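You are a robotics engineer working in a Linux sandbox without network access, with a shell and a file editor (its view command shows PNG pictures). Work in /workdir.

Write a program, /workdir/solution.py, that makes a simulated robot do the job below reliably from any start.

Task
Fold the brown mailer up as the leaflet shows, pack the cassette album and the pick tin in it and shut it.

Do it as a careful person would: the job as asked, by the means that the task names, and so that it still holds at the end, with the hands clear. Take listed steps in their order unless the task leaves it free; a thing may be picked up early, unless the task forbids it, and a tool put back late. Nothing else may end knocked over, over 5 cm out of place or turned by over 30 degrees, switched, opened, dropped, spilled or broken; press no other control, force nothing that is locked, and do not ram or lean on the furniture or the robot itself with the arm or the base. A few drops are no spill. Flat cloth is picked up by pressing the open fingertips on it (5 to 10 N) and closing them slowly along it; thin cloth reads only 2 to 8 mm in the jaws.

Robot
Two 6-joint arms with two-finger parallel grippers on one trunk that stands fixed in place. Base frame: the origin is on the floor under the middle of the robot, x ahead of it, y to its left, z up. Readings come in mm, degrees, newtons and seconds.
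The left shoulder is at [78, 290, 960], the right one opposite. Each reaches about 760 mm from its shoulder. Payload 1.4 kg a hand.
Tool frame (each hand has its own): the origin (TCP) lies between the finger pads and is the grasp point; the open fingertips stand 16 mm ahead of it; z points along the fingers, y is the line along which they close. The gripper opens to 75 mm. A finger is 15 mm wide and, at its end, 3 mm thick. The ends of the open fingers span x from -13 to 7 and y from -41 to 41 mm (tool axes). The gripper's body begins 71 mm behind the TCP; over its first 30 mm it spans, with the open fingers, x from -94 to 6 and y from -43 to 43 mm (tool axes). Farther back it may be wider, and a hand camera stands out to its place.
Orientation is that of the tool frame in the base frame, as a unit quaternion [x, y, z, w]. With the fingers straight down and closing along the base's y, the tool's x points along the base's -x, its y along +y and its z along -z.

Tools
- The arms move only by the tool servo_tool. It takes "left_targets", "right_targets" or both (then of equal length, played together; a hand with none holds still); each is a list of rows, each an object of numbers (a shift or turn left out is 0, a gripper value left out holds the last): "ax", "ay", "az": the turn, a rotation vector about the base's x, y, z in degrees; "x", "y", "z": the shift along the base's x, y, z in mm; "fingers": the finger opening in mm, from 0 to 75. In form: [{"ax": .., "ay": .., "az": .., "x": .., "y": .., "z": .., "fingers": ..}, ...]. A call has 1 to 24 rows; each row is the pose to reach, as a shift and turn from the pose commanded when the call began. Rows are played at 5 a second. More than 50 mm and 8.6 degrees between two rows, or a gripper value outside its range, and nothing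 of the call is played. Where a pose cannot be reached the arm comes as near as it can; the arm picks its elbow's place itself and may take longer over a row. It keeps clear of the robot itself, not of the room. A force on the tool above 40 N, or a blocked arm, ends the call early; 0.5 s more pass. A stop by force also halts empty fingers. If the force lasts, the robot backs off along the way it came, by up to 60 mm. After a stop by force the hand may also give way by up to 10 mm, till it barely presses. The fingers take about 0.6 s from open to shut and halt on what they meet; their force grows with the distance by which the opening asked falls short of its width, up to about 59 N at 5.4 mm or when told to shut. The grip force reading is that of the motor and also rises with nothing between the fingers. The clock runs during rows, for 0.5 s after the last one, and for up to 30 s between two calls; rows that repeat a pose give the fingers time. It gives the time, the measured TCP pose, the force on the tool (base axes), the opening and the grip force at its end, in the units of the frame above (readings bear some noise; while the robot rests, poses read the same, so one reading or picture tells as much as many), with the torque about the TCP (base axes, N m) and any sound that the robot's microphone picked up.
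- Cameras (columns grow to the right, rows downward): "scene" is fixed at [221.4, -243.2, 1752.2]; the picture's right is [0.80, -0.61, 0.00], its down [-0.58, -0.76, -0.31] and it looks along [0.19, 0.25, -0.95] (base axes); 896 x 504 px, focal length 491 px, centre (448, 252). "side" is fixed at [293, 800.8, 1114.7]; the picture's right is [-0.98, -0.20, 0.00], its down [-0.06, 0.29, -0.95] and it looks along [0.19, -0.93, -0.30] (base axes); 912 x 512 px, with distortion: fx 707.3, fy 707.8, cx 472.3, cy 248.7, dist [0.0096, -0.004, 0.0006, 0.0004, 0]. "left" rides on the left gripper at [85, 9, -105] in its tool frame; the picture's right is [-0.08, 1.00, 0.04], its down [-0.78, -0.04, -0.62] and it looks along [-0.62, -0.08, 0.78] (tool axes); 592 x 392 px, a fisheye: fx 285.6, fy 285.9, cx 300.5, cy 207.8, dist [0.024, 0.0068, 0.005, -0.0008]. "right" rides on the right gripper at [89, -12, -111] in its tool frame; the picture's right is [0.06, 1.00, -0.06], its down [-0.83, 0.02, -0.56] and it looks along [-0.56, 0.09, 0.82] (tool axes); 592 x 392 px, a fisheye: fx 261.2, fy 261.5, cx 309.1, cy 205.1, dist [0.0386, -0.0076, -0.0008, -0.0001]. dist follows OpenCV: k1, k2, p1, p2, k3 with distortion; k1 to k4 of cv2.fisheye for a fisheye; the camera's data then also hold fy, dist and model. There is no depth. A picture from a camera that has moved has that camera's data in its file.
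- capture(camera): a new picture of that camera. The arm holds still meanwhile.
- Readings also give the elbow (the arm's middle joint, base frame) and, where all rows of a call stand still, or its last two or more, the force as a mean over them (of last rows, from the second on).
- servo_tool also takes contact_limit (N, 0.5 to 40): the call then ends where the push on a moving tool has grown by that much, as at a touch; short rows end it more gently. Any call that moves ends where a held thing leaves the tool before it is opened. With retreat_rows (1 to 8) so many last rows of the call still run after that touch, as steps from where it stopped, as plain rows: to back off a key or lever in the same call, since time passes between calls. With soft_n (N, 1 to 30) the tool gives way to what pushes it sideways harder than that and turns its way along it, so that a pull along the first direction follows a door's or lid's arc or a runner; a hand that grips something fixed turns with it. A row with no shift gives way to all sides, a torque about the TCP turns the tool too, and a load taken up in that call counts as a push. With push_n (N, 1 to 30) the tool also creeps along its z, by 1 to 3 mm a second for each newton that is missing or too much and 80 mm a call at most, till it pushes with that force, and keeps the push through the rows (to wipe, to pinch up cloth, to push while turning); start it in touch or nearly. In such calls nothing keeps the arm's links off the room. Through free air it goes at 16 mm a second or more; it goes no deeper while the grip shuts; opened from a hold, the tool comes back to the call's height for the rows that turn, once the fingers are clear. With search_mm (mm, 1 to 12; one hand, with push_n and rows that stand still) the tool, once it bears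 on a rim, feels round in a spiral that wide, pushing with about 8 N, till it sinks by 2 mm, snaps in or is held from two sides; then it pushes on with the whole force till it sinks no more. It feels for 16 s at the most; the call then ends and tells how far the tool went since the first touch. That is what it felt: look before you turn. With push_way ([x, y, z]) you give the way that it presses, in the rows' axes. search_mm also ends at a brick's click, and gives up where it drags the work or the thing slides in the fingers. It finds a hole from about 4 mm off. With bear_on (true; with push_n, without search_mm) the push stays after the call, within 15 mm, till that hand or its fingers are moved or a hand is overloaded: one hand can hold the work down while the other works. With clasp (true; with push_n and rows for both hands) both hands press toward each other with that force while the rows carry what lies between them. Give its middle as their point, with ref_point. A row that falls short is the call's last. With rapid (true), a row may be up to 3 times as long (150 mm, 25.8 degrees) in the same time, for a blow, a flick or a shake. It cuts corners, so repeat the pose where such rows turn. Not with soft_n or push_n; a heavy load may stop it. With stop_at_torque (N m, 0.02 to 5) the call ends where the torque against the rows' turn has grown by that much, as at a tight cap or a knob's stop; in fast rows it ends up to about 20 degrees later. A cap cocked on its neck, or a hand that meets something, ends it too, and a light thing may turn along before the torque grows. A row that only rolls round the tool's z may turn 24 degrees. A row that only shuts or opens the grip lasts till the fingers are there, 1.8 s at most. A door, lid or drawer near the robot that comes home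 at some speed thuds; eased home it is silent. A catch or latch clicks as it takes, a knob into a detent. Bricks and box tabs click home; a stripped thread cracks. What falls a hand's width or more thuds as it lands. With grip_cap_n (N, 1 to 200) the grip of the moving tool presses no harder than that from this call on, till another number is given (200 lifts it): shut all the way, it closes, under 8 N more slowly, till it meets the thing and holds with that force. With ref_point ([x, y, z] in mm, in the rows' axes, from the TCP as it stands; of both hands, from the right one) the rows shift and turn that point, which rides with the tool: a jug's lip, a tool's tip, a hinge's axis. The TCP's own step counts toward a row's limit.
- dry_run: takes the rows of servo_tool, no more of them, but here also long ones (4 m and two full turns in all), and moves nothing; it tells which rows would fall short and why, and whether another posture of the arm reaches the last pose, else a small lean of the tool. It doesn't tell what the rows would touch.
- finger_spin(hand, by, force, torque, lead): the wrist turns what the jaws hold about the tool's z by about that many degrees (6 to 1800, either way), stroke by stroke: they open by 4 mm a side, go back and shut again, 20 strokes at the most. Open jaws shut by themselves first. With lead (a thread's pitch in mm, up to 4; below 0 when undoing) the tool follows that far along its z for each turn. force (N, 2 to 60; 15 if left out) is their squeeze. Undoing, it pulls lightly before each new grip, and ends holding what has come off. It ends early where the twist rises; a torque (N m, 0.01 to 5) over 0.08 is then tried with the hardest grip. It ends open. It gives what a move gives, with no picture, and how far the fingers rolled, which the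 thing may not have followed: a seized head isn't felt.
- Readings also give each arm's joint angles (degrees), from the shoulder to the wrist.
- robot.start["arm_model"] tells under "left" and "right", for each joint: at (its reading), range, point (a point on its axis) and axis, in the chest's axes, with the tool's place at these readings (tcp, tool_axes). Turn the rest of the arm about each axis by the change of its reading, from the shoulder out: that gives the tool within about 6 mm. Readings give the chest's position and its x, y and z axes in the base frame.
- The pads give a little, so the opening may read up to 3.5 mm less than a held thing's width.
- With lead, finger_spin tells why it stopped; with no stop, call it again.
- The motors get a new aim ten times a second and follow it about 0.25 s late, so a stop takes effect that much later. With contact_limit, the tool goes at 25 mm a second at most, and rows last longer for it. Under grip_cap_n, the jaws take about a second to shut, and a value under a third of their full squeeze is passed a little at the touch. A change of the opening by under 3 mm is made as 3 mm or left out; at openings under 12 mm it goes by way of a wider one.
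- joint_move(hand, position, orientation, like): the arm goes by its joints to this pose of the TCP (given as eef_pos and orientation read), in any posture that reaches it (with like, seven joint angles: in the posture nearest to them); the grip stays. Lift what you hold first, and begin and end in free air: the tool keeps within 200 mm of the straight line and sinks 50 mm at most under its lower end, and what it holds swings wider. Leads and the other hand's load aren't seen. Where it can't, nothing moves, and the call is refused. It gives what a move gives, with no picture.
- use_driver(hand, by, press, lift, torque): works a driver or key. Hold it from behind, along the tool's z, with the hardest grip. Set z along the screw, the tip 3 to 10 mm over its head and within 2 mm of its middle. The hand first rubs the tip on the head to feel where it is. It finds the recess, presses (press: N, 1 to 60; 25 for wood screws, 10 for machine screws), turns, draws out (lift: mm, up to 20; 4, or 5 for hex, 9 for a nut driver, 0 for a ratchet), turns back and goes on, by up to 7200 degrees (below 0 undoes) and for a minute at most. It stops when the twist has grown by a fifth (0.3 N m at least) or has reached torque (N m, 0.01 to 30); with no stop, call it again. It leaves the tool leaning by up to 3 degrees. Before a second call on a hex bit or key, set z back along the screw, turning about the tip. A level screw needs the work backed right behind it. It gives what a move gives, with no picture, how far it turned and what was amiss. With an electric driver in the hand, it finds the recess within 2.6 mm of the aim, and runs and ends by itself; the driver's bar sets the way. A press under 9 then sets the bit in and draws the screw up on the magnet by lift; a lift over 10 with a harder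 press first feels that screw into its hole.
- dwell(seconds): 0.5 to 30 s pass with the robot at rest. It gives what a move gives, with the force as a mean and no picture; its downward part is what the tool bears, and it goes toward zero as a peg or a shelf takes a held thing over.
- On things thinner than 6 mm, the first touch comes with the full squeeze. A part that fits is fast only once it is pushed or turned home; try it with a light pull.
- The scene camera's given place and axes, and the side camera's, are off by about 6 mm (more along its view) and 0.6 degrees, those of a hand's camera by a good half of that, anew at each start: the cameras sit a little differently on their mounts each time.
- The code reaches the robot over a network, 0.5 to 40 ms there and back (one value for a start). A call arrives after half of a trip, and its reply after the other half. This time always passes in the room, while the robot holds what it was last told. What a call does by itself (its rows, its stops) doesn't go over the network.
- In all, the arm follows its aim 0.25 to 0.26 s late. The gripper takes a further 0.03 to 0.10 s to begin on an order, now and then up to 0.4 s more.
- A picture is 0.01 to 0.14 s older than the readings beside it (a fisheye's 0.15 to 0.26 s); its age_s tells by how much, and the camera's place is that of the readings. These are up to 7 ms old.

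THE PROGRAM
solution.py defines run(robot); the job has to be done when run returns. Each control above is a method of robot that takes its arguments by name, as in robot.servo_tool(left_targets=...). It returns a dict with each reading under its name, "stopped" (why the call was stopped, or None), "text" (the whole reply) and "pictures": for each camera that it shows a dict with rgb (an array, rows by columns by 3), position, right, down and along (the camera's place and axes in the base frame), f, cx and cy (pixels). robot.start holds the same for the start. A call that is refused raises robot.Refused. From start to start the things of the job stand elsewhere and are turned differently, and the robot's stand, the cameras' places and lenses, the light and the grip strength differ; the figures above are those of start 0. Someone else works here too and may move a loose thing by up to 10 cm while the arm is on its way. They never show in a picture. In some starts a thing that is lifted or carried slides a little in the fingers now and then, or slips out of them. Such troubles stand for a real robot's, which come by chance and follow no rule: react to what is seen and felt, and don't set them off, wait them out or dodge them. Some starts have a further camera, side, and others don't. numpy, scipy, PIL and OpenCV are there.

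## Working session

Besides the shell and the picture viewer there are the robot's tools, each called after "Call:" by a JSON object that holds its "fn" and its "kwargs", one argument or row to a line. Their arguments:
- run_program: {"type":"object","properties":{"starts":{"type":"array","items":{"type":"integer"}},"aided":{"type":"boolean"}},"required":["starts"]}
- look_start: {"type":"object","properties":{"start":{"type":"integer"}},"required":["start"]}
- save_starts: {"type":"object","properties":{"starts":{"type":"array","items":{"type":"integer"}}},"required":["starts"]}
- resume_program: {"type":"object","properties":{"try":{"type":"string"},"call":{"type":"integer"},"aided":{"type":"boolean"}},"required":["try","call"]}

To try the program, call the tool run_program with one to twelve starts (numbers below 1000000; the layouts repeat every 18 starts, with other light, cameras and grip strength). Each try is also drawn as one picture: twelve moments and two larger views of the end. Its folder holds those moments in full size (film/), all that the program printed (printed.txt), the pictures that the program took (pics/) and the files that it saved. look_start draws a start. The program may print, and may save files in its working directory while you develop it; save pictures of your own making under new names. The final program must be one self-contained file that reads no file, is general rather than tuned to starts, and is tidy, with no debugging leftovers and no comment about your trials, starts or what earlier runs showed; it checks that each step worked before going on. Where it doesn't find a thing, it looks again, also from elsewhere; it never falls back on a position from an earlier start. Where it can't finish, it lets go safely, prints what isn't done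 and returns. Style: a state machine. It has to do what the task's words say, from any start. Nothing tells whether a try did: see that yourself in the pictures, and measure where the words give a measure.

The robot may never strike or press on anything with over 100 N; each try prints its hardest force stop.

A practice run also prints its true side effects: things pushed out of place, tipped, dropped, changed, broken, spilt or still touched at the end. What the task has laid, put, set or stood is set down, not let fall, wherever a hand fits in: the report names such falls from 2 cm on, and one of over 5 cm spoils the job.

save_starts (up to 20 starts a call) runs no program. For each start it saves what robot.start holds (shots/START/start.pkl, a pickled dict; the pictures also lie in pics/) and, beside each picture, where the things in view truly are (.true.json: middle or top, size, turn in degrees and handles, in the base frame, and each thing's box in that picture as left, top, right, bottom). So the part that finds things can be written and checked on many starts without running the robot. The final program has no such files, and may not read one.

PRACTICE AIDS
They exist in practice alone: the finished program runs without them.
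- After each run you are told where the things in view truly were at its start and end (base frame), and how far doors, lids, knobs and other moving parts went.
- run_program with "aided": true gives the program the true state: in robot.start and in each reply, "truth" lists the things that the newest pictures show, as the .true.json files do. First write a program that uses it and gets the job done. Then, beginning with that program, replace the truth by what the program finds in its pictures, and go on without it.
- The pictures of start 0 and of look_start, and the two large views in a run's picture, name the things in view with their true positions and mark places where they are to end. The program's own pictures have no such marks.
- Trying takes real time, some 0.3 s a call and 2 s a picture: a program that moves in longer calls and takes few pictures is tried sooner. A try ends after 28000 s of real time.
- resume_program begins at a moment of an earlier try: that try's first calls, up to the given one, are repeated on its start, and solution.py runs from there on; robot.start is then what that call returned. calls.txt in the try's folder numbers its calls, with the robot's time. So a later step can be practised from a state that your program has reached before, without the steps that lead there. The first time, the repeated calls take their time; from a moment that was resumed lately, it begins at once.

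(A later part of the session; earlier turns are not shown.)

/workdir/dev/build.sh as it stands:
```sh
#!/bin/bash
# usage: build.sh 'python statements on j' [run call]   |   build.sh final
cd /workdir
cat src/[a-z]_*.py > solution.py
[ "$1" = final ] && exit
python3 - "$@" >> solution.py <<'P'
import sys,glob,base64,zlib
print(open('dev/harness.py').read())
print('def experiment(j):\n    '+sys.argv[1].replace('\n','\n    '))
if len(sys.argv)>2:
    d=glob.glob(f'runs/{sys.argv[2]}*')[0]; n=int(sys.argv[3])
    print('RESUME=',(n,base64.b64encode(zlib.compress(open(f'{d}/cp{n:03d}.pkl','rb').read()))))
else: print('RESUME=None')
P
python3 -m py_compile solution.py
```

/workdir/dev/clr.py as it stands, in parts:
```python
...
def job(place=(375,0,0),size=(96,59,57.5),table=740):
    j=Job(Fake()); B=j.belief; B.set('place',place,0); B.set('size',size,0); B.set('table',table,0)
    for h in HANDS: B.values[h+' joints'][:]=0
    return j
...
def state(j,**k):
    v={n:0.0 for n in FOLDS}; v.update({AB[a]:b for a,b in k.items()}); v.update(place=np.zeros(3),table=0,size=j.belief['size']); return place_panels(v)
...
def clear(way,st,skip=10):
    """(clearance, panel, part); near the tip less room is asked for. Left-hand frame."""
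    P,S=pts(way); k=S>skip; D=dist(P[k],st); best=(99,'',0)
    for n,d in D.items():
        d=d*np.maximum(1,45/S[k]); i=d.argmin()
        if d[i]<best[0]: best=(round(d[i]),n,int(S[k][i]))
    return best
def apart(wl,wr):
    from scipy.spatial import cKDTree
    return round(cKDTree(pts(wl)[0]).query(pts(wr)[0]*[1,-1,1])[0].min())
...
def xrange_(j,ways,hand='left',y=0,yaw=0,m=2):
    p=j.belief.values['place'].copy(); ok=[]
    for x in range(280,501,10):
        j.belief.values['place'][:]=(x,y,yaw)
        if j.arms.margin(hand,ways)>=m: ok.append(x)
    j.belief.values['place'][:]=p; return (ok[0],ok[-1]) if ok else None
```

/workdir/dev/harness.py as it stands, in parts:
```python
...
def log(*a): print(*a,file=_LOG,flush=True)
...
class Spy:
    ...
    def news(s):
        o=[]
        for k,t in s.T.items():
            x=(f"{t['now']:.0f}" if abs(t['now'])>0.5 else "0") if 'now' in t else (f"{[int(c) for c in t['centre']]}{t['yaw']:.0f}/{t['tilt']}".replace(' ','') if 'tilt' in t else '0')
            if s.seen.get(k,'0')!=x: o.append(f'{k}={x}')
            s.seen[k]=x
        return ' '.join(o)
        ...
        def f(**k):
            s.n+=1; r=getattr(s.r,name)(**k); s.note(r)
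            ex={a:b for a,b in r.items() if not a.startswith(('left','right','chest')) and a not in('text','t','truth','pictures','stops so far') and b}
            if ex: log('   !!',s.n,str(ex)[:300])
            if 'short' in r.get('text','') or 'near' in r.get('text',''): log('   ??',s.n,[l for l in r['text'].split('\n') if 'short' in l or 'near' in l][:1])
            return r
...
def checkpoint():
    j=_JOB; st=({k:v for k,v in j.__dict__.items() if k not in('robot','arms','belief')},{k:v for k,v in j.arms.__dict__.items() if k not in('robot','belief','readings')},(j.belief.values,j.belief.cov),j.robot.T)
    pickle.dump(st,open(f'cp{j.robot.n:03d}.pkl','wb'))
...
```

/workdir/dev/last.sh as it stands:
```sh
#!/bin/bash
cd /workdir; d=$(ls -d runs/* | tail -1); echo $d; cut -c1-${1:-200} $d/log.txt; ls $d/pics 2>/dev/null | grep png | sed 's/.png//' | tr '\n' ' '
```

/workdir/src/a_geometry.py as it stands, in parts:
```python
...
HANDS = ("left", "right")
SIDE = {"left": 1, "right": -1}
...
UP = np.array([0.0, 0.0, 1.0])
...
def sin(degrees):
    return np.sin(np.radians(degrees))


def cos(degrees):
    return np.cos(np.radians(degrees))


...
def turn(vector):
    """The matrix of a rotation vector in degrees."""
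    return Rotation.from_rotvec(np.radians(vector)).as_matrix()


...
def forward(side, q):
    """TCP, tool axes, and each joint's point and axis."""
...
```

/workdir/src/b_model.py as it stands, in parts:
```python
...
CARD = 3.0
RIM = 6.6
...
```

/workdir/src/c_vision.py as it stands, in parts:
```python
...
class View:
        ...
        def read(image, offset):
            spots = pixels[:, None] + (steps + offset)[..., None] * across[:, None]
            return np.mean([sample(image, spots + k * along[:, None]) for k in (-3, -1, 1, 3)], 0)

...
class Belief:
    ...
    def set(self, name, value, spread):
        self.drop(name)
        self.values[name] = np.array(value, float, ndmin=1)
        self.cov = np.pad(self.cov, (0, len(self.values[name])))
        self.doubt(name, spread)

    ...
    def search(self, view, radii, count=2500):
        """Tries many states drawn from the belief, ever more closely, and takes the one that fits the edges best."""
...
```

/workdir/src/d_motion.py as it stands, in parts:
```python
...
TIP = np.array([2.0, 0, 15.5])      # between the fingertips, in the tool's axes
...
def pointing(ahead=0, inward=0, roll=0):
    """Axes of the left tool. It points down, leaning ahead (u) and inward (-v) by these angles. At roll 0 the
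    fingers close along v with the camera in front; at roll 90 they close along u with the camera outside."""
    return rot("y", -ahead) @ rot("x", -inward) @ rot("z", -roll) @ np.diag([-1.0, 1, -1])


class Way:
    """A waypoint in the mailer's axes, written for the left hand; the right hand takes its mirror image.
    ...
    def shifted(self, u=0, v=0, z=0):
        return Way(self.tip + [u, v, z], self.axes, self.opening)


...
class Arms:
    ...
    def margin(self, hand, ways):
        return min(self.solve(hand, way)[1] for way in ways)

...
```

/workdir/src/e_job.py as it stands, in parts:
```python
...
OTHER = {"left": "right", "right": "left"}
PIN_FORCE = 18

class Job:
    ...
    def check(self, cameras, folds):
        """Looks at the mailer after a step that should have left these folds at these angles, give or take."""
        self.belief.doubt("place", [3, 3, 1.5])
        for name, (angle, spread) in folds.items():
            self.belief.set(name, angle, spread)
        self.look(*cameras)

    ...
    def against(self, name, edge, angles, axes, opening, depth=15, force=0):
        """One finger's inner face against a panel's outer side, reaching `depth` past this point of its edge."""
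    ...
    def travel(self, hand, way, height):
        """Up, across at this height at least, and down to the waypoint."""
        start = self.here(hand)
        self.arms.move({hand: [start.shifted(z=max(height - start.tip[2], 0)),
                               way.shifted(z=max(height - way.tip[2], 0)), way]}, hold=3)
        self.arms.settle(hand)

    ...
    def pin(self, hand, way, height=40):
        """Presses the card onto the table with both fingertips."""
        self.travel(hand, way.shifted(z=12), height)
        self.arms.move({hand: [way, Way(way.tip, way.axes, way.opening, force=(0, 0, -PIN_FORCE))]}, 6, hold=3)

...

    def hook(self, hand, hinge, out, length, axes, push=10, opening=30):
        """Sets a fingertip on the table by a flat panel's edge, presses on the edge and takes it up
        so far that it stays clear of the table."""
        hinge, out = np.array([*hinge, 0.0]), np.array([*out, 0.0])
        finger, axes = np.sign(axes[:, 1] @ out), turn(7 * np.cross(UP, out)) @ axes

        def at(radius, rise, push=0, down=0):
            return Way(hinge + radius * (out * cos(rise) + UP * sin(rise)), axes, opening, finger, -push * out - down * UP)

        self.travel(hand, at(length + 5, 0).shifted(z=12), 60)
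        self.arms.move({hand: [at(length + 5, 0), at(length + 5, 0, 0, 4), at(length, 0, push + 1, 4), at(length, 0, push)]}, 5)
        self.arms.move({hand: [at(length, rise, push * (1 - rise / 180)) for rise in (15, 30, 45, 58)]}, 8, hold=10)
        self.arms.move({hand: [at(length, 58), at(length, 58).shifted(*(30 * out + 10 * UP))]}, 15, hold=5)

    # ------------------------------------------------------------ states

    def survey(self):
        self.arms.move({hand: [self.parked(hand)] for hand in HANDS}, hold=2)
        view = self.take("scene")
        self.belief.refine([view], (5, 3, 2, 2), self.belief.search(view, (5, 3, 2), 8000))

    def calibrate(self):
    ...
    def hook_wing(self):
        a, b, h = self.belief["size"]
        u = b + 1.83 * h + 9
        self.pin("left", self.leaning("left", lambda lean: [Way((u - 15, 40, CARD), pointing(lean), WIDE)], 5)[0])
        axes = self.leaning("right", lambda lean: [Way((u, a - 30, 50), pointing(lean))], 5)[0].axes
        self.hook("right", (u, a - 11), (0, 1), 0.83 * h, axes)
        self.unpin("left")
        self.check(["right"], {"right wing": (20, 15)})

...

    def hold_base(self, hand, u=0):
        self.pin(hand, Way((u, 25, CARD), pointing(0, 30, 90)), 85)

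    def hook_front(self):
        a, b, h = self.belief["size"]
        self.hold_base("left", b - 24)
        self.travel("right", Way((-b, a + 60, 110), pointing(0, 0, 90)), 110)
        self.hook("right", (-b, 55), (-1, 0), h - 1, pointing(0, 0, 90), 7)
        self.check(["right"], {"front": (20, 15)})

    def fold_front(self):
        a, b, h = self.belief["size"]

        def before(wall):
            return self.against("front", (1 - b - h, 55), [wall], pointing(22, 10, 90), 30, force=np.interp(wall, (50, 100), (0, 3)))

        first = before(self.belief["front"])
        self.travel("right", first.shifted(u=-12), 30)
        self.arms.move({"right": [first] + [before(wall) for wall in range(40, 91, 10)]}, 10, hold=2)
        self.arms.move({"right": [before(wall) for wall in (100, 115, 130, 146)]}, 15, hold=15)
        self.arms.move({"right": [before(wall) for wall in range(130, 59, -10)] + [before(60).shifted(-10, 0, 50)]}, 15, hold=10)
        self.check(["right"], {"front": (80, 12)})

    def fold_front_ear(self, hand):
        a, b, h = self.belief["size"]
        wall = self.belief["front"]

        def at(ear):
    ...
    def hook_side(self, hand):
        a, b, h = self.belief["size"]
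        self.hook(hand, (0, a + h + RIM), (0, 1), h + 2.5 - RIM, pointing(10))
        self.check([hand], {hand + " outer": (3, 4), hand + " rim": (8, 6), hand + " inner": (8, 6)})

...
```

```bash
cd /workdir && cat src/c_vision.py; ls dev; cat dev/harness.py
```

```text
# ---------------------------------------------------------------- pictures

DIRECTIONS = 8
FINGER_APEX = np.array([5.6, 1.6, 14.3])


def sample(image, pixels):
    pixels = np.asarray(pixels, np.float32)
    return cv2.remap(image, pixels[..., 0], pixels[..., 1], cv2.INTER_LINEAR, borderValue=0)


class View:
    """One picture with its lens. `joints` is given for a camera that rides on a hand."""

    def __init__(self, camera, picture, joints=None):
        self.camera, self.lens, self.joints = camera, picture, joints
        self.name = f"view {id(self)}"
        self.eye = np.array(picture["position"], float)
        self.axes = frame(picture["along"], picture["right"])
        if joints is not None:
            tcp, axes = forward(SIDE[camera], joints)[:2]
            self.eye, self.axes = (self.eye - tcp) @ axes, axes.T @ self.axes
        rgb = cv2.GaussianBlur(picture["rgb"].astype(np.float32), (0, 0), 0.7)
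        self.colour = np.log(rgb + 6) @ np.float32([[0.4, 2, 0], [0.45, -2, -1.5], [0.15, 0, 1.5]])
        self.colour[..., 1:] = cv2.GaussianBlur(self.colour[..., 1:], (0, 0), 1.0)
        light = cv2.morphologyEx(rgb.max(2), cv2.MORPH_CLOSE, np.ones((9, 9)))
        self.lit = cv2.erode((light > 0.35 * np.percentile(light, 75)).astype(np.float32), np.ones((5, 5)))

    def pose(self, values):
        """Where the camera truly is."""
        mount = values[self.camera + " camera"]
        eye, axes = self.eye + self.axes @ mount[:3], self.axes @ turn(mount[3:])
        if self.joints is None:
            return eye, axes
        tcp, tool = true_pose(self.camera, self.joints + values.get(self.name, 0), values)
        return tcp + tool @ eye, tool @ axes

    def project(self, pose, points):
        x, y, z = np.moveaxis((points - pose[0]) @ pose[1], -1, 0)
        lens, k = self.lens, self.lens.get("dist")
        if lens.get("model") == "fisheye":
            radius = np.hypot(x, y) + 1e-9
            angle = np.arctan2(radius, z)
            scale = angle * np.polyval([k[3], k[2], k[1], k[0], 1], np.minimum(angle, 1.5) ** 2) / radius
            x, y = x * scale, y * scale
        else:
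            x, y = x / np.maximum(z, 1), y / np.maximum(z, 1)
            if k is not None:
                r = np.minimum(x * x + y * y, 2)
                scale = np.polyval([k[4], k[1], k[0], 1], r)
                x, y = (x * scale + 2 * k[2] * x * y + k[3] * (r + 2 * x * x),
                        y * scale + 2 * k[3] * x * y + k[2] * (r + 2 * y * y))
        return np.stack([lens["f"] * x + lens["cx"], lens.get("fy", lens["f"]) * y + lens["cy"]], -1)

    def edge_maps(self, radius):
        """For each direction: how much more edge there is within the radius than round about."""
        gx, gy = (cv2.Sobel(self.colour, cv2.CV_32F, i, 1 - i, scale=1 / 8) for i in (1, 0))
        slopes = [np.linalg.norm(gx * cos(a) + gy * sin(a), axis=2) for a in np.arange(DIRECTIONS) * 180 / DIRECTIONS]
        disc = cv2.getStructuringElement(cv2.MORPH_ELLIPSE, (2 * radius + 1,) * 2)
        maps = []
        for i, along in enumerate(slopes):
            edge = np.maximum(slopes[i - DIRECTIONS // 2] - 1.5 * along - 0.006, 0).astype(np.float32)
            edge = cv2.GaussianBlur(cv2.dilate(edge / (edge + 0.03) * self.lit, disc), (0, 0), 0.5 + radius / 2)
            edge -= cv2.blur(edge, (31 + 4 * radius,) * 2) * self.lit
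            edge[[0, -1]] = edge[:, [0, -1]] = 0
            maps.append(edge)
        return np.array(maps)

    def edge_scores(self, maps, pose, points, tangents):
        pixels = self.project(pose, points)
        way = self.project(pose, points + tangents) - pixels
        direction = np.rint(np.arctan2(way[..., 1], way[..., 0]) * DIRECTIONS / np.pi).astype(int) % DIRECTIONS
        column, row = np.moveaxis(np.clip(np.rint(pixels), 0, np.array(maps.shape[:0:-1]) - 1).astype(int), -1, 0)
        return maps[direction, row, column]

    def match(self, values, lines, reach):
        """Finds the mailer's lines within reach of where they should be: numbers, pixels, normals."""
        pose = self.pose(values)
        points, outward, normals, kinds, _ = lines
        pixels = self.project(pose, points)
        along = unit(self.project(pose, points + np.cross(normals, outward)) - pixels)
        across = along[:, ::-1] * [1, -1]
        scale = ((self.project(pose, points + outward) - pixels) * across).sum(1)
        across *= np.sign(scale)[:, None]
        half = np.abs(((self.project(pose, points + normals * CARD / 2) - pixels) * across).sum(1))
        dark = (kinds != CUT) | ((((pose[0] - points) * outward).sum(1) > 0) & (half > 0.3))
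        half = np.where(kinds == CUT, half, 2 * np.abs(scale))[:, None]
        steps = np.arange(-reach - 1, reach + 1.5, 0.5)

        def read(image, offset):
            spots = pixels[:, None] + (steps + offset)[..., None] * across[:, None]
            return np.mean([sample(image, spots + k * along[:, None]) for k in (-3, -1, 1, 3)], 0)

        inside, outside = read(self.colour, -half - 1.5), read(self.colour, half + 1.5)
        middle = (read(self.colour, -half / 2) + read(self.colour, half / 2))[..., 0] / 2
        ridge = np.minimum(inside, outside)[..., 0] * 0.6 + (inside + outside)[..., 0] * 0.2 - middle
        step = np.linalg.norm(read(self.colour, half + 1) - read(self.colour, half - 1), axis=2) - 0.03
        strength = np.where(dark[:, None], ridge, step)
        liking = np.maximum(strength, 0) * np.exp(-0.7 * (steps / reach) ** 2)
        peaks = (strength[:, 1:-1] >= strength[:, :-2]) & (strength[:, 1:-1] > strength[:, 2:])
        i, k = np.arange(len(points)), (liking[:, 1:-1] * peaks).argmax(1) + 1
        before, best, after = strength[i, k - 1], strength[i, k], strength[i, k + 1]
        offset = steps[k] + 0.25 * (before - after) / (before - 2 * best + after - 1e-9)
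        good = peaks[i, k - 1] & (best > 0.025) & (read(self.lit, 0 * half)[i, k] > 0.99)
        good &= ~hidden_by_mailer(values, pose[0], points)
        if good.any():
            tint = inside[i, k, 1:]
            good &= np.linalg.norm(tint - np.median(tint[good], 0), axis=1) < 0.3
        return i[good], (pixels + across * offset[:, None])[good], across[good]

    def fingertips(self, opening):
        """The pixels of the two fingertips, which stand dark against the card."""
        light = cv2.resize(self.colour[..., 0], None, fx=4, fy=4, interpolation=cv2.INTER_CUBIC)
        found = []
        for s in (-1, 1):
            apex = FINGER_APEX * [1, s, 1] + [0, s * opening / 2, 0]
            pixel, root = self.project((self.eye, self.axes), np.array([apex, apex - [5, 0, 15]]))
            left, top = (4 * pixel - 100).astype(int)
            patch = light[top:top + 240, left:left + 200]
            dark = patch < np.log(np.exp(np.percentile(patch, [4, 60])).mean())
            _, labels, stats, _ = cv2.connectedComponentsWithStats(dark.astype(np.uint8))
            spots = (np.argwhere(labels == 1 + stats[1:, 4].argmax())[:, ::-1] + [left, top] - 1.5) / 4
            height = spots @ unit(pixel - root)
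            found.append(spots[height > height.max() - 1.5].mean(0))
        return np.array(found)


class Belief:
    """What is known of the arms, the cameras and the mailer: named values with their covariance."""

    def __init__(self):
        self.values, self.cov = {}, np.zeros((0, 0))
        self.random = np.random.default_rng(0)
        self.set("place", [375, 0, 0], [70, 100, 20])
        self.set("table", 740, 12)
        self.set("size", USUAL_SIZE, [5, 4, 3])
        for name in FOLDS:
            self.set(name, 0, 0)
        for camera in ("scene", "side"):
            self.set(camera + " camera", np.zeros(6), [6, 6, 12, 0.6, 0.6, 0.6])
        for hand in HANDS:
            self.set(hand + " camera", np.zeros(6), [4, 4, 6, 0.4, 0.4, 0.4])
            self.set(hand + " joints", [0] * 6 + [0, 0.25, 0, 0.6, 1, 0.4] + [0] * 6,
                     [0.8, 0.8, 0.8, 2.5, 2.5, 3] + [0, 0.2, 0.3, 0.5, 0.5, 0.5] + [10, 6, 5, 0.4, 0.5, 0])

    def __getitem__(self, name):
        value = self.values[name]
        return value[0] if len(value) == 1 else value

    def slots(self, *names):
        owners = np.array([name for name, value in self.values.items() for _ in value])
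        return np.concatenate([np.flatnonzero(owners == name) for name in names])

    def drop(self, name):
        if name in self.values:
            slots = self.slots(name)
            self.cov = np.delete(np.delete(self.cov, slots, 0), slots, 1)
            del self.values[name]

    def set(self, name, value, spread):
        self.drop(name)
        self.values[name] = np.array(value, float, ndmin=1)
        self.cov = np.pad(self.cov, (0, len(self.values[name])))
        self.doubt(name, spread)

    def doubt(self, name, spread):
        slots = self.slots(name)
        self.cov[slots, slots] += np.square(spread)

    def spread(self, name):
        return np.sqrt(np.diag(self.cov)[self.slots(name)])

    def moved(self, change):
        ends = np.cumsum([len(value) for value in self.values.values()])
        return {name: value + change[end - len(value):end] for (name, value), end in zip(self.values.items(), ends)}

    def slopes(self, function, names):
        """A function's value, and its derivatives by those of the named values that are in doubt."""
        value = function(self.values)
        slopes = np.zeros(value.shape + (len(self.cov),))
        for slot in self.slots(*names):
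            if self.cov[slot, slot] > 0:
                slopes[..., slot] = (function(self.moved(0.01 * (np.arange(len(self.cov)) == slot))) - value) / 0.01
        return value, slopes

    def seen_from(self, view, points, slopes):
        """Points of the room and their derivatives, in a camera's axes."""
        names = [name for name in (view.camera + " camera", view.camera + " joints", view.name) if name in self.values]
        pose, pose_slopes = self.slopes(lambda values: np.vstack(view.pose(values)), names)
        return ((points - pose[0]) @ pose[1:],
                pose[1:].T @ (slopes - pose_slopes[0]) + np.tensordot(points - pose[0], pose_slopes[1:], 1))

    def weigh(self, slopes, misses, noise, done):
        """The change that best explains the misses, outliers apart, and the covariance after it."""
        change = np.zeros(len(self.cov))
        for _ in range(5):
            weighted = slopes.T / (4 * (noise ** 2 + (misses - slopes @ change) ** 2))
            cov = np.linalg.solve(np.eye(len(change)) + self.cov @ (weighted @ slopes), self.cov)
            change = cov @ (weighted @ (misses + slopes @ done)) - done
        return change, (cov + cov.T) / 2

    def learn_fingertips(self, view, opening):
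        def pixels(values):
            mount = values[view.camera + " camera"]
            tips = np.array([FINGER_APEX * [1, s, 1] + [0, s * opening / 2, 0] for s in (-1, 1)])
            return view.project((view.eye + view.axes @ mount[:3], view.axes @ turn(mount[3:])), tips).ravel()

        expected, slopes = self.slopes(pixels, [view.camera + " camera"])
        misses = view.fingertips(opening).ravel() - expected
        if np.abs(misses[:2] - misses[2:]).max() < 14:
            gain = self.cov @ slopes.T @ np.linalg.inv(slopes @ self.cov @ slopes.T + np.eye(4))
            self.values, self.cov = self.moved(gain @ misses), self.cov - gain @ slopes @ self.cov

    def search(self, view, radii, count=2500):
        """Tries many states drawn from the belief, ever more closely, and takes the one that fits the edges best."""
        level = (np.zeros(3), np.eye(3))
        strengths, ways = np.linalg.eigh(self.cov)
        root = ways * np.sqrt(np.maximum(strengths, 0))
        points, outward, normals, kinds, _ = mailer_lines(self.values)
        eye, axes = view.pose(self.values)
        use = (kinds != CREASE) & ~hidden_by_mailer(self.values, eye, points)
        points, slopes = self.seen_from(view, *self.slopes(lambda v: mailer_lines(v)[0][use], SHAPE))
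        tangents = np.cross(normals, outward)[use] @ axes
        slopes = slopes @ root
        angular = np.cross(slopes, (points / (points ** 2).sum(1)[:, None])[..., None], axis=1) * view.lens["f"]
        _, sizes, modes = np.linalg.svd(angular.reshape(-1, len(root)) / np.sqrt(len(points)), full_matrices=False)
        sizes, modes = sizes[:12], modes[:12]
        slopes = (slopes @ modes.T).astype(np.float32)
        draws = self.random.normal(size=(count, 12)) * 1.2 * np.minimum(1, sizes / radii[0])
        for radius in radii:
            maps = view.edge_maps(radius)
            for _ in range(2):
                draws[-1] = 0
                scores = view.edge_scores(maps, level, points + np.tensordot(draws, slopes, (1, 2)), tangents).sum(1)
                order = np.argsort(0.15 * (draws ** 2).sum(1) - scores)
                best = draws[order[:40]]
                jitter = self.random.normal(size=(960, 12)) * np.minimum(0.4, 0.5 * radius / (sizes + 1e-9))
                draws = np.vstack([best, np.repeat(best, 24, 0) + jitter])
        change = root @ modes.T @ best[0]
        self.values = self.moved(change)
        return change

    def refine(self, views, reaches, done=0):
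        """Fits all values to the lines in the views. Gives the numbers of the points that agree, view by view."""
        done = done + np.zeros(len(self.cov))
        level = (np.zeros(3), np.eye(3))
        for reach in reaches:
            lines = mailer_lines(self.values)
            points, point_slopes = self.slopes(lambda values: mailer_lines(values)[0], SHAPE)
            slopes, misses, agreeing = [], [], []
            for view in views:
                numbers, pixels, across = view.match(self.values, lines, reach)
                seen, seen_slopes = self.seen_from(view, points[numbers], point_slopes[numbers])
                expected = view.project(level, seen)
                lens = ((view.project(level, seen[:, None] + 0.01 * np.eye(3)) - expected[:, None]) * across[:, None]).sum(2)
                slopes.append(np.einsum("ij,ijk->ik", lens / 0.01, seen_slopes))
                misses.append(((pixels - expected) * across).sum(1))
                agreeing.append(numbers[np.abs(misses[-1]) < 1.2])
            change, cov = self.weigh(np.vstack(slopes), np.concatenate(misses), max(0.6, reach / 5), done)
            self.values, done = self.moved(change), done + change
        self.cov = cov
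        return agreeing

    def fit(self, views):
        """Takes in the views one by one. Gives how many points of the mailer agree with them."""
        count = 0
        for view in views:
            if view.camera in HANDS:
                self.set(view.name, np.zeros(6), PLAY)
            count += len(self.refine([view], (6, 3, 2), self.search(view, (8, 4, 2)))[0])
            self.drop(view.name)
        return count

    def scan(self, views, names, angles):
        """How many points of the panels beyond these creases agree with the views, at each of these angles."""
        counts = []
        for angle in angles:
            values = {**self.values, **{name: np.array([angle]) for name in names}}
            lines = mailer_lines(values)
            moving = np.abs(lines[0] - mailer_lines({**values, names[0]: np.array([angle + 10])})[0]).max(1) > 0.5
            counts.append(sum(moving[view.match(values, lines, 2)[0]].sum() for view in views))
        return np.array(counts)


SHAPE = ["place", "table", "size"] + FOLDS
PLAY = [0.12, 0.12, 0.15, 0.25, 0.25, 0.25]
build.sh
clr.py
e1.py
e2.py
e3.py
fitk.py
fitkin.py
harness.py
last.sh
lib0.py
mk.sh
mont.py
t1.py
t2.py
t3.py
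t4.py
t5.py
t6.py
t7.py
t8.py
t9.py
trk.py
vis0.py


# ---- dev harness
import pickle, json, base64, zlib, copy
np.set_printoptions(precision=1,suppress=True,linewidth=200)
_LOG=open('log.txt','w')
def log(*a): print(*a,file=_LOG,flush=True)
_AB={'front wall':'F','back wall':'B','lid':'L','tuck flap':'T'}
def _ab(n):
    n=n.replace('brown mailer ',''); return _AB.get(n) or ''.join(w[0] for w in n.split())
def _v(a): return '('+' '.join(f'{x:.1f}' for x in a)+')'
def _i(a): return '('+' '.join(str(round(x)) for x in a)+')'
class Spy:
    def __init__(s,robot,n): s.r=robot; s.n=n; s.start=robot.start; s.Refused=robot.Refused; s.seen={}; s.T={}; s.note(robot.start); s.pics=[]
    def note(s,r):
        for t in r.get('truth',[]): s.T[_ab(t['name'])]=t
    def news(s):
        o=[]
        for k,t in s.T.items():
            x=(f"{t['now']:.0f}" if abs(t['now'])>0.5 else "0") if 'now' in t else (f"{[int(c) for c in t['centre']]}{t['yaw']:.0f}/{t['tilt']}".replace(' ','') if 'tilt' in t else '0')
            if s.seen.get(k,'0')!=x: o.append(f'{k}={x}')
            s.seen[k]=x
        return ' '.join(o)
    def __getattr__(s,name):
        def f(**k):
            s.n+=1; r=getattr(s.r,name)(**k); s.note(r)
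            ex={a:b for a,b in r.items() if not a.startswith(('left','right','chest')) and a not in('text','t','truth','pictures','stops so far') and b}
            if ex: log('   !!',s.n,str(ex)[:300])
            if 'short' in r.get('text','') or 'near' in r.get('text',''): log('   ??',s.n,[l for l in r['text'].split('\n') if 'short' in l or 'near' in l][:1])
            return r
        return f
_move=Arms.move
def _m(s,paths,*a,**k):
    import sys
    try: _move(s,paths,*a,**k)
    finally:
        o=f"{s.robot.n} {sys._getframe(1).f_code.co_name} "
        for h in paths:
            p=s.tip(h)[0]; m=s.margin(h,paths[h]); o+=f"{h[0]}{_i(p)} e{_i(p-paths[h][-1].tip)} F{_i(s.force(h))} "+(f'M{m:.0f} ' if m<3 else '')
        log(o,s.robot.news()); checkpoint()
Arms.move=_m
_take=Job.take
def _t(s,camera):
    v=_take(s,camera); r=s.robot
    pickle.dump(dict(camera=camera,picture=v.lens,joints=v.joints,values=s.belief.values,cov=s.belief.cov,truth=r.T),open(f'view{r.n:03d}.pkl','wb')); return v
Job.take=_t
_look=Job.look; _OLD={}
def _l(s,*a,**k):
    import sys
    r=_look(s,*a,**k); B=s.belief
    log(s.robot.n,'LOOK',a,_v(B['place']),' '.join(f"{_ab(n)}={B[n]:.0f}"+(f"~{B.spread(n)[0]:.0f}" if B.spread(n)[0]>2 else '') for n in FOLDS if abs(B[n]-_OLD.get(n,0))>2 or B.spread(n)[0]>3),r if np.isscalar(r) else '','|',s.robot.news()); _OLD.update({n:B[n] for n in FOLDS}); checkpoint(); return r
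Job.look=_l
def checkpoint():
    j=_JOB; st=({k:v for k,v in j.__dict__.items() if k not in('robot','arms','belief')},{k:v for k,v in j.arms.__dict__.items() if k not in('robot','belief','readings')},(j.belief.values,j.belief.cov),j.robot.T)
    pickle.dump(st,open(f'cp{j.robot.n:03d}.pkl','wb'))
def snap(*cams):
    for c in cams: _JOB.take(c)
    log(_JOB.robot.n,'snap',cams,_JOB.robot.news()); checkpoint()
def need(k,lo,hi=999):
    x=_JOB.robot.T[k]['now']
    if not lo<=x<=hi: raise Failed(f'{k}={x}')
def run(robot):
    global _JOB
    j=_JOB=Job(Spy(robot,RESUME[0] if RESUME else 0))
    if RESUME:
        a,b,c,T=pickle.loads(zlib.decompress(base64.b64decode(RESUME[1]))); j.__dict__.update(a); j.arms.__dict__.update(b); j.belief.values,j.belief.cov=c; j.robot.T={**T,**j.robot.T}
    try: experiment(j)
    except Exception:
        import traceback; log(' | '.join(l.strip()[:150] for l in traceback.format_exc().split('\n')[-9:] if not l.startswith('    '))); snap('side' if 'side' in robot.start['pictures'] else 'scene')
    j.robot.seen={}; log('END',j.robot.news())
```

```bash
cd /workdir && cat dev/clr.py dev/trk.py dev/mont.py; dev/last.sh; ls runs/028_start0 runs/028_start0/film
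```

```text
"""offline clearance tool: from dev.clr import *"""
import glob,json,pickle,copy,sys
exec(''.join(open(f).read() for f in sorted(glob.glob('/workdir/src/[a-z]_*.py'))))
np.set_printoptions(precision=1,suppress=True,linewidth=200)
class Fake:
    class Refused(Exception): pass
    start=pickle.load(open('/workdir/shots/0/start.pkl','rb'))
def job(place=(375,0,0),size=(96,59,57.5),table=740):
    j=Job(Fake()); B=j.belief; B.set('place',place,0); B.set('size',size,0); B.set('table',table,0)
    for h in HANDS: B.values[h+' joints'][:]=0
    return j
def truth(n):
    T={}
    for f in glob.glob(f'/workdir/shots/{n}/pics/*.true.json'):
        for t in json.load(open(f))['things']: T[t['name'].replace('brown mailer ','')]=t
    return T
_C={}
def cloud(op):
    op=round(op)
    if op in _C: return _C[op]
    P=[];S=[]
    for s in (0,4,8,13,19,26,34,43,52,61,70,78):
        w=np.interp(s,[0,10,50,65,78],[4,13,45,62,94]); t=np.interp(s,[0,50,80],[3,18,18])
        for x in np.linspace(-w,6.5,2+int(w/10)):
            for y in(-op/2-t,-op/2,op/2,op/2+t): P.append((x,y,15.5-s)); S.append(s)
    for x in np.linspace(-94,10,10):
        for y in np.linspace(-45,45,9):
            for z in(-70,-85,-101):
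                if z==-70 or abs(y)>44 or x in(-94,10): P.append((x,y,z)); S.append(100)
    for z in np.arange(-200,-100,14):
        for t in range(0,360,30): P.append((-44+31*cos(t),31*sin(t),z)); S.append(150)
    for x in(75,102):
        for y in(-22,0,22):
            for z in(-95,-125): P.append((x,y,z)); S.append(200)
    for x in range(-10,101,12): P.append((x,0,-135)); S.append(200)
    _C[op]=np.array(P,float),np.array(S); return _C[op]
def pts(way):
    P,S=cloud(way.opening); return way.tip+(P-TIP)@way.axes.T,S
AB={'F':'front','B':'back','L':'lid','T':'tuck',**{''.join(w[0] for w in n.split()):n for n in FOLDS if ' ' in n}}
def state(j,**k):
    v={n:0.0 for n in FOLDS}; v.update({AB[a]:b for a,b in k.items()}); v.update(place=np.zeros(3),table=0,size=j.belief['size']); return place_panels(v)
def dist(P,st):
    out={'table':P[:,2]}
    for n,p in st[0].items():
        A,o=st[1][n]; q=(P-o)@A; sides=unit(np.roll(p.outline,-1,0)-p.outline); d=q[:,None,:2]-p.outline
        c=d[...,0]*sides[:,1]-d[...,1]*sides[:,0]; m=p.outline.mean(0)-p.outline[0]
        c=c*-np.sign(m[0]*sides[0,1]-m[1]*sides[0,0]); e=c.max(1); z=np.abs(q[:,2]-1.5)-1.5
        out[n]=np.hypot(np.maximum(e,0),np.maximum(z,0))
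    return out
def clear(way,st,skip=10):
    """(clearance, panel, part); near the tip less room is asked for. Left-hand frame."""
    P,S=pts(way); k=S>skip; D=dist(P[k],st); best=(99,'',0)
    for n,d in D.items():
        d=d*np.maximum(1,45/S[k]); i=d.argmin()
        if d[i]<best[0]: best=(round(d[i]),n,int(S[k][i]))
    return best
def apart(wl,wr):
    from scipy.spatial import cKDTree
    return round(cKDTree(pts(wl)[0]).query(pts(wr)[0]*[1,-1,1])[0].min())
def low(way,v0=195):
    P=pts(way)[0]; P=P[P[:,1]>v0]; return round(P[:,2].min()) if len(P) else 999
def xrange_(j,ways,hand='left',y=0,yaw=0,m=2):
    p=j.belief.values['place'].copy(); ok=[]
    for x in range(280,501,10):
        j.belief.values['place'][:]=(x,y,yaw)
        if j.arms.margin(hand,ways)>=m: ok.append(x)
    j.belief.values['place'][:]=p; return (ok[0],ok[-1]) if ok else None
"""offline tracker tests: from dev.trk import *"""
from dev.clr import *
import time
TR={'F':'F','B':'B','L':'L','T':'T','lfe':'lfe','lbe':'lbe','rfe':'rfe','rbe':'rbe','lw':'llw','rw':'rlw','lo':'low','ro':'row','lr':'lwt','rr':'rwt','li':'liw','ri':'riw'}
def load(run,n,start=''):
    d=pickle.load(open(glob.glob(f'/workdir/runs/{run}*{start}/view{n:03d}.pkl')[0],'rb')); d['view']=View(d['camera'],d['picture'],d['joints']); return d
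def jobat(d):
    j=Job(Fake()); j.belief.values=copy.deepcopy(d['values']); j.belief.cov=d['cov'].copy(); return j
def show(j,d):
    B=j.belief; T=d['truth']; m=T['bm']
    return f"err{B['place']-[*m['centre'][:2],m['yaw']+90]} "+' '.join(f"{k}={B[n]:.0f}~{B.spread(n)[0]:.0f}({T[TR[k]]['now']:.0f})" for k,n in AB.items() if B.spread(n)[0]>0 and TR[k] in T)
def draw(view,B,agree=None,H=400,pad=25):
    lines=mailer_lines(B.values); pose=view.pose(B.values); px=view.project(pose,lines[0]); hid=hidden_by_mailer(B.values,pose[0],lines[0])
    im=view.lens['rgb'][...,::-1]; lo=np.maximum(px.min(0)-pad,0).astype(int); hi=np.minimum(px.max(0)+pad,im.shape[1::-1]).astype(int)
    s=H/(hi[1]-lo[1]); im=cv2.resize(im[lo[1]:hi[1],lo[0]:hi[0]],None,fx=s,fy=s,interpolation=cv2.INTER_CUBIC); im=(255*(im/255.)**0.75).astype(np.uint8)
    for i,p in enumerate(px):
        if not hid[i]: cv2.circle(im,tuple(int(c) for c in((p-lo+.5)*s)),1,(0,255,0) if agree is not None and i in agree else(0,0,255),-1)
    return im
def sheet(ims,cols=2):
    rows=[np.hstack(ims[i:i+cols]) for i in range(0,len(ims),cols)]; W=max(r.shape[1] for r in rows)
    cv2.imwrite('/workdir/v/a.png',np.vstack([np.pad(r,((0,0),(0,W-r.shape[1]),(0,0))) for r in rows]))
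def see(j,d):
    v=d['view']; B=j.belief
    if v.camera in HANDS: B.set(v.name,np.zeros(6),PLAY)
    ag=B.refine([v],(6,3,2),B.search(v,(8,4,2)))[0]; im=draw(v,B,ag); B.drop(v.name); return ag,im
import sys,glob,cv2,numpy as np
# mont.py run cols height names...
d=glob.glob(f'/workdir/runs/{sys.argv[1]}*')[0]; cols=int(sys.argv[2]); H=int(sys.argv[3]); ims=[]
for n in sys.argv[4:]:
    crop=None
    if ':' in n: n,c=n.split(':'); crop=list(map(int,c.split(',')))
    for f in sorted(glob.glob(f'{d}/{n}.png') or glob.glob(f'{d}/pics/{n}.png')):
        im=cv2.imread(f)
        if crop: im=im[crop[1]:crop[3],crop[0]:crop[2]]
        im=cv2.resize(im,(int(im.shape[1]*H/im.shape[0]),H),interpolation=cv2.INTER_AREA if H<im.shape[0] else cv2.INTER_CUBIC)
        im=(255*(im/255.)**0.75).astype(np.uint8)
        cv2.putText(im,f.split('/')[-1][:-4],(4,16),0,0.5,(0,255,255),1); ims.append(im)
rows=[np.hstack(ims[i:i+cols]) for i in range(0,len(ims),cols)]; W=max(r.shape[1] for r in rows)
cv2.imwrite('/workdir/v/a.png',np.vstack([np.pad(r,((0,0),(0,W-r.shape[1]),(0,0))) for r in rows]))
runs/028_start0
56 travel l(35 24 15) e(2 -1 0) F(0 0 0)  bm=[395,-36,739]-85/0 ca=[509,304,771]-88/0 pt=[470,-324,746]140/0 lfe=1 F=1 lbe=-4 B=72 rbe=-4 rlw=32
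57 pin l(30 28 1) e(-3 3 -2) F(-1 4 25)  
58 travel r(-57 157 109) e(0 -1 -1) F(1 -1 0)  
59 travel r(-106 57 14) e(-1 2 1) F(0 0 1)  
60 hook r(-95 56 4) e(5 1 2) F(-6 2 3)  
   !! 61 {'stopped': 'stopped in row 5 (left hand): the force on the tool passed its limit at 40 N (the readings are from after the stop); the commanded pose is now the measured one', 'stopped in row 
61 hook r(-87 55 26) e(-14 0 -25) F(0 1 2)  bm=[396,-36,739]-84/0 F=0 B=71
File "solution.py", line 646, in move | File "solution.py", line 677, in play | <run_path>.Failed: a move was stopped: stopped in row 5 (left hand): the force on the tool passed its limit at 40 N (the
62 snap ('scene',) 
END bm=[396,-36,739]-84/0 ca=[509,304,771]-88/0 pt=[470,-324,746]140/0 lfe=1 lbe=-4 B=71 rbe=-4 rlw=32
077_scene 086_scene runs/028_start0:
calls.txt
cp056.pkl
cp057.pkl
cp058.pkl
cp059.pkl
cp060.pkl
cp061.pkl
cp062.pkl
film
film.png
log.txt
pics
printed.txt
solution.py
view062.pkl

runs/028_start0/film:
00_103s.png
01_103s.png
02_104s.png
03_104s.png
04_110s.png
05_110s.png
06_118s.png
07_118s.png
08_121s.png
09_121s.png
10_121s.png
11_121s.png
```

View /workdir/start0/pics/000_scene.png

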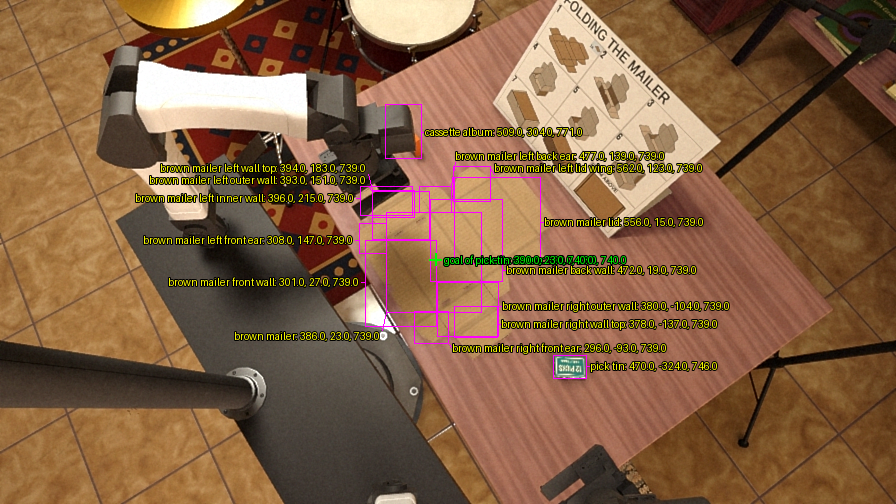

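```bash
cd /workdir && python3 dev/mont.py 028 2 500 film/07_118s film/11_121s; cat runs/028_start0/calls.txt | tail -8 | cut -c1-250
```

```text
55 104.0 s capture
56 107.9 s servo_tool
57 110.1 s servo_tool
58 115.0 s servo_tool
59 117.5 s servo_tool
60 119.7 s servo_tool
61 121.2 s servo_tool
62 121.2 s capture
```

View /workdir/v/a.png

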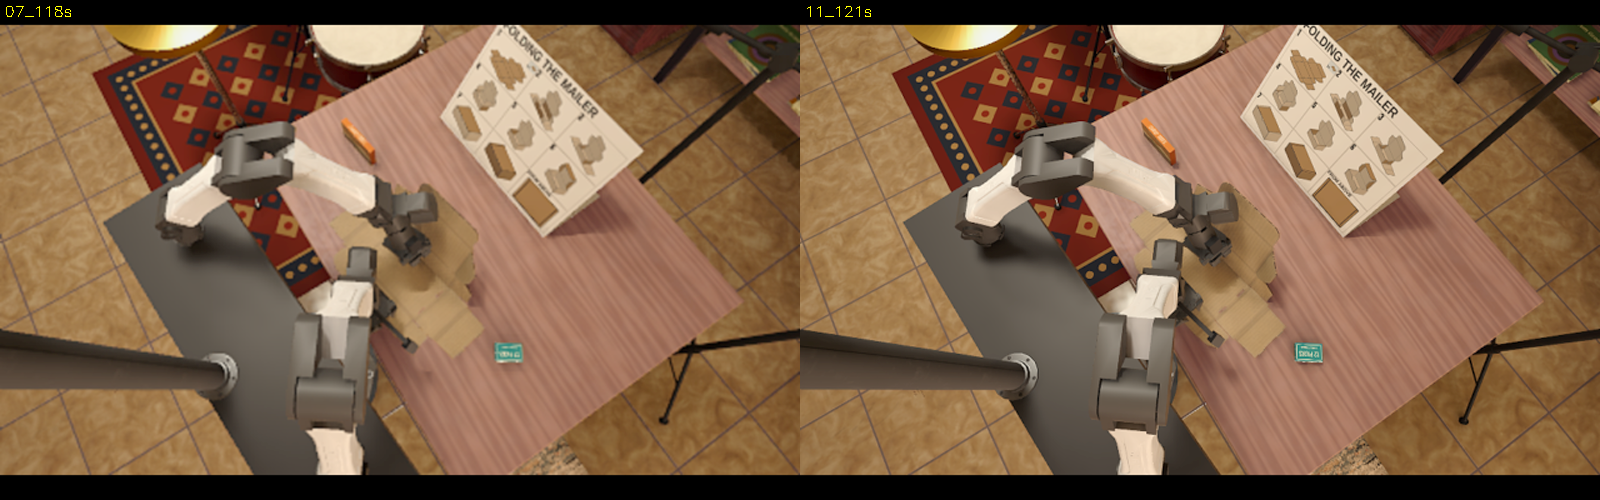

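```bash
cd /workdir && cat >> dev/clr.py <<'E'
def record(j,f):
    """ways that f() would play: {hand:[ways]}"""
    R={h:[] for h in HANDS}
    def move(paths,*a,**k):
        for h,p in paths.items(): R[h]+=p
    j.arms.move=move; j.arms.settle=lambda h:None; j.arms.grip=lambda h,o:2.0; j.check=lambda *a,**k:None
    j.travel=lambda h,w,z:R[h].append(w); j.here=lambda h:R[h][-1]
    f(); return R
def ball(way,hand='left'): return (way.tip+way.axes@(np.array([-64,0,-39])-TIP))*[1,SIDE[hand],1]
E
cat > dev/t1.py <<'E'
from dev.clr import *
import itertools
j=job((395,0,0)); a,b,h=j.belief['size']; j.belief.set('front',20,0)
sts=[state(j,F=F,B=B) for F,B in((60,80),(90,80),(120,80),(142,80))]
for vh,inw in((30,10),(30,25),(50,10),(50,25)):
    W=record(j,lambda:j.hook('right',(-b,vh),(-1,0),h-1,pointing(0,inw,90)))['right']
    W+=[j.against("front",(1-b-h,vh),[w],pointing(22,inw,90),30) for w in(20,50,90,120,146)]
    print(vh,inw,xrange_(j,W,'right'))
    BR=np.array([ball(w,'right') for w in W]); res=[]
    for u,v,ah,i,r in itertools.product((-5,5,15,25,35),(0,15,30,45,60),(-10,0,10),(0,15,30,45),(0,20,40,60,90)):
        w=Way((u,v,3),pointing(ah,i,r)); d=np.linalg.norm(BR-ball(w),axis=1).min()
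        if d<118 or j.arms.margin('left',[w])<5: continue
        c=min(clear(w,s) for s in sts[2:])
        if c[0]<8: continue
        ap=min(apart(w,x) for x in W[-8::2]+W[-1:])
        if ap>12: res.append((v+i*0.5,(u,v,ah,i,r),round(d),c,ap))
    for r in sorted(res)[:5]: print('  ',r)
E
python3 -m dev.t1
```

```text
30 10 (370, 500)
30 25 (370, 500)
50 10 (370, 500)
50 25 (370, 500)
```

```bash
cd /workdir && cat > dev/t1.py <<'E'
from dev.clr import *
import itertools
j=job((395,0,0)); a,b,h=j.belief['size']; j.belief.set('front',20,0)
sts=[state(j,F=F,B=B) for F,B in((60,80),(90,80),(120,78),(142,78))]
for vh,inw in((30,25),(50,25),(65,25),(50,35)):
    W=record(j,lambda:j.hook('right',(-b,vh),(-1,0),h-1,pointing(0,inw,90)))['right']
    W2=[j.against("front",(1-b-h,vh),[w],pointing(22,inw,90),30) for w in(20,50,90,120,146)]
    for W,sts in((W,[state(j,F=60,B=78)]),(W2,sts[2:])):
      print(vh,inw,xrange_(j,W,'right'),ball(W[-1],'right'),ball(W[-3],'right'))
      BR=np.array([ball(w,'right') for w in W]); res=[]
      for u,v,ah,i,r in itertools.product((-25,-15,-5,5,15,25,35),(0,15,30,45,60,75),(-10,0,10),(0,15,30,45),(0,30,60,90)):
        w=Way((u,v,3),pointing(ah,i,r)); d=np.linalg.norm(BR-ball(w),axis=1).min()
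        if d<116 or j.arms.margin('left',[w])<5: continue
        c=min(clear(w,s) for s in sts)
        if c[0]<6: continue
        ap=min(apart(w,x) for x in W[-3::2])
        res.append((v+i*0.5+100*(ap<10),(u,v,ah,i,r),round(d),c,ap))
      for r in sorted(res)[:3]: print('  ',r)
    sts=[state(j,F=F,B=B) for F,B in((60,80),(90,80),(120,78),(142,78))]
E
python3 -m dev.t1
```

```text
30 25 (360, 500) [-113.5    6.8  136.5] [-83.5   6.8 126.5]
   (0.0, (-5, 0, -10, 0, 90), 134, (19, 'lid', 100), 10)
   (0.0, (5, 0, -10, 0, 90), 141, (10, 'right wing', 100), 20)
   (0.0, (15, 0, 0, 0, 90), 141, (16, 'right wing', 100), 13)
30 25 (370, 500) [-41.3   6.8 104.5] [-77.    6.8 120.3]
50 25 (360, 500) [-113.5  -13.2  136.5] [-83.5 -13.2 126.5]
   (0.0, (-5, 0, -10, 0, 90), 124, (19, 'lid', 100), 10)
   (0.0, (5, 0, -10, 0, 90), 131, (10, 'right wing', 100), 20)
   (0.0, (15, 0, 0, 0, 90), 131, (16, 'right wing', 100), 13)
50 25 (370, 500) [-41.3 -13.2 104.5] [-77.  -13.2 120.3]
65 25 (360, 500) [-113.5  -28.2  136.5] [-83.5 -28.2 126.5]
   (0.0, (-5, 0, -10, 0, 90), 118, (19, 'lid', 100), 13)
   (0.0, (5, 0, -10, 0, 90), 126, (10, 'right wing', 100), 22)
   (0.0, (15, 0, 0, 0, 90), 126, (16, 'right wing', 100), 17)
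65 25 (370, 500) [-41.3 -28.2 104.5] [-77.  -28.2 120.3]
50 35 (360, 500) [-114.1  -27.2  141.6] [-84.1 -27.2 131.6]
   (0.0, (5, 0, -10, 0, 90), 130, (10, 'right wing', 100), 19)
   (0.0, (15, 0, 0, 0, 90), 130, (16, 'right wing', 100), 11)
   (0.0, (25, 0, 0, 0, 90), 137, (6, 'right wing', 100), 20)
50 35 (370, 500) [-43.3 -27.2 109.3] [-79.  -27.2 125.1]
```

```bash
cd /workdir && python3 - <<'E'
import re
s=open('src/e_job.py').read()
def sub(name,new):
    global s
    m=re.search(r'    def '+name+r'\(.*?(?=\n    def |\n    # ---|\Z)',s,re.S); s=s[:m.start()]+new.strip('\n')+'\n'+s[m.end():] if new else s[:m.start()]+s[m.end()+1:]
open('dev/ed.py','w').write('''import re
def sub(name,new,f='/workdir/src/e_job.py'):
    """replace (or delete, or append) a method"""
    s=open(f).read()
    m=re.search(r'    def '+name+r'\\(.*?(?=\\n    def |\\n    # ---|\\n\\n[A-Za-z#]|\\Z)',s,re.S)
    if not m: s=s.rstrip('\\n')+'\\n\\n'+new.strip('\\n')+'\\n'
    elif new: s=s[:m.start()]+new.strip('\\n')+'\\n'+s[m.end():]
    else: s=s[:m.start()]+s[m.end()+1:]
    open(f,'w').write(s)
def rep(a,b,f='/workdir/src/e_job.py'):
    s=open(f).read(); assert s.count(a)==1,(s.count(a),a); open(f,'w').write(s.replace(a,b))
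''')
E
python3 - <<'E'
from dev.ed import *
sub('hook','''
    def hook(self, hand, hinge, out, length, axes, push=10, opening=30):
        """Sets a fingertip on the table by a flat panel's edge, presses on the edge and takes it up to HOOKED.
        Gives the function that places this fingertip by its distance from the crease and its rise."""
        hinge, out = np.array([*hinge, 0.0]), np.array([*out, 0.0])
        finger, axes = np.sign(axes[:, 1] @ out), turn(7 * np.cross(UP, out)) @ axes

        def at(radius, rise, push=0, down=0, axes=axes, opening=opening):
            return Way(hinge + radius * (out * cos(rise) + UP * sin(rise)), axes, opening, finger, -push * out - down * UP)

        self.travel(hand, at(length + 5, 0).shifted(z=12), 60)
        self.arms.move({hand: [at(length + 5, 0), at(length + 5, 0, 0, 4), at(length, 0, push + 1, 4), at(length, 0, push)]}, 5)
        self.arms.move({hand: [at(length, rise, push * (1 - rise / 180)) for rise in (15, 30, 45, HOOKED)]}, 8)
        return at

    def hook_up(self, hand, hinge, out, length, axes):
        """Bends a flat panel up so far that it stays clear of the table."""
        at = self.hook(hand, hinge, out, length, axes)
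        self.arms.move({hand: [at(length, HOOKED, 7)]}, hold=10)
        self.arms.move({hand: [at(length, HOOKED), at(length, HOOKED).shifted(30 * out[0], 30 * out[1], 10)]}, 15, hold=5)
''')
rep('PIN_FORCE = 18','PIN_FORCE = 16\nHOOKED = 58')
rep('self.hook("right", (u, a - 11)','self.hook_up("right", (u, a - 11)')
rep('self.hook(hand, (0, a + h + RIM)','self.hook_up(hand, (0, a + h + RIM)')
sub('hold_base','''
    def hold_base(self, hand, u=0, v=50):
        self.pin(hand, Way((u, v, CARD), pointing(0, 28, 90), 40), 85)
''')
sub('hook_front','')
sub('fold_front','''
    def fold_front(self):
        a, b, h = self.belief["size"]
        self.hold_base("left", b - 32)
        self.travel("right", Way((-b, a + 60, 110), pointing(0, 20, 90)), 110)
        at = self.hook("right", (-b, 55), (-1, 0), h - 1, pointing(0, 20, 90), 8)

        def over(wall):
            ahead, roll, opening = (np.interp(wall, (HOOKED, 90, 130), keys) for keys in ((7, 15, 20), (90, 105, 130), (30, 22, 16)))
            return at(np.interp(wall, (HOOKED, 75, 90), (h - 1, h - 10, h - 14)), wall, 3 * sin(wall), max(-3 * cos(wall), 0),
                      pointing(ahead, 20, roll), opening)

        self.arms.move({"right": [over(wall) for wall in (75, 90)]}, 6)
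        self.arms.move({"right": [over(wall) for wall in (105, 120, 135, 146)]}, 12, hold=15)
        self.arms.move({"right": [over(wall).shifted() for wall in (130, 110, 90, 75)] + [over(75).shifted(-15, 0, 45)]}, 15, hold=10)
        self.check(["right"], {"front": (78, 10)})
''')
rep("        log(o,s.robot.news()); checkpoint()","""        bl=[(lambda t:t[0]+t[1]@[-64,0,-39])(forward(SIDE[h],s.sent[h])) for h in HANDS]; d=np.linalg.norm(bl[0]-bl[1])
        log(o+(f'D{d:.0f}' if d<125 else ''),s.robot.news()); checkpoint()""",'dev/harness.py')
E
cat > dev/t1.py <<'E'
from dev.clr import *
j=job((395,0,0)); a,b,h=j.belief['size']
R=record(j,j.fold_front); H=R['left'][-1]
print(xrange_(j,R['right'],'right'),xrange_(j,R['right'],'right',60),xrange_(j,R['right'],'right',-60),clear(H,state(j,F=142,B=78)))
print([round(np.linalg.norm(ball(w,'right')-ball(H))) for w in R['right']],[apart(H,w) for w in R['right']])
E
python3 -m dev.t1
```

```text
(360, 500) (360, 500) (360, 500) (1, 'left wing', 100)
[186, 145, 145, 145, 140, 140, 138, 134, 128, 121, 119, 119, 120, 121, 120, 115, 123, 120, 119, 119, 152] [132, 57, 57, 57, 52, 52, 50, 46, 39, 33, 38, 42, 44, 47, 43, 39, 46, 45, 42, 38, 59]
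```

```bash
cd /workdir && python3 - <<'E'
from dev.ed import *
rep('self.hold_base("left", b - 32)','self.hold_base("left", b - 36, 60)')
E
dev/build.sh 'j.fold_front(); need("F",60)
j.unpin("left"); j.hold_base("left",0,70); j.fold_front_ear("right"); snap("scene"); j.fold_back_ear("right"); snap("scene")' 025 55
```

```text
(no output)
```

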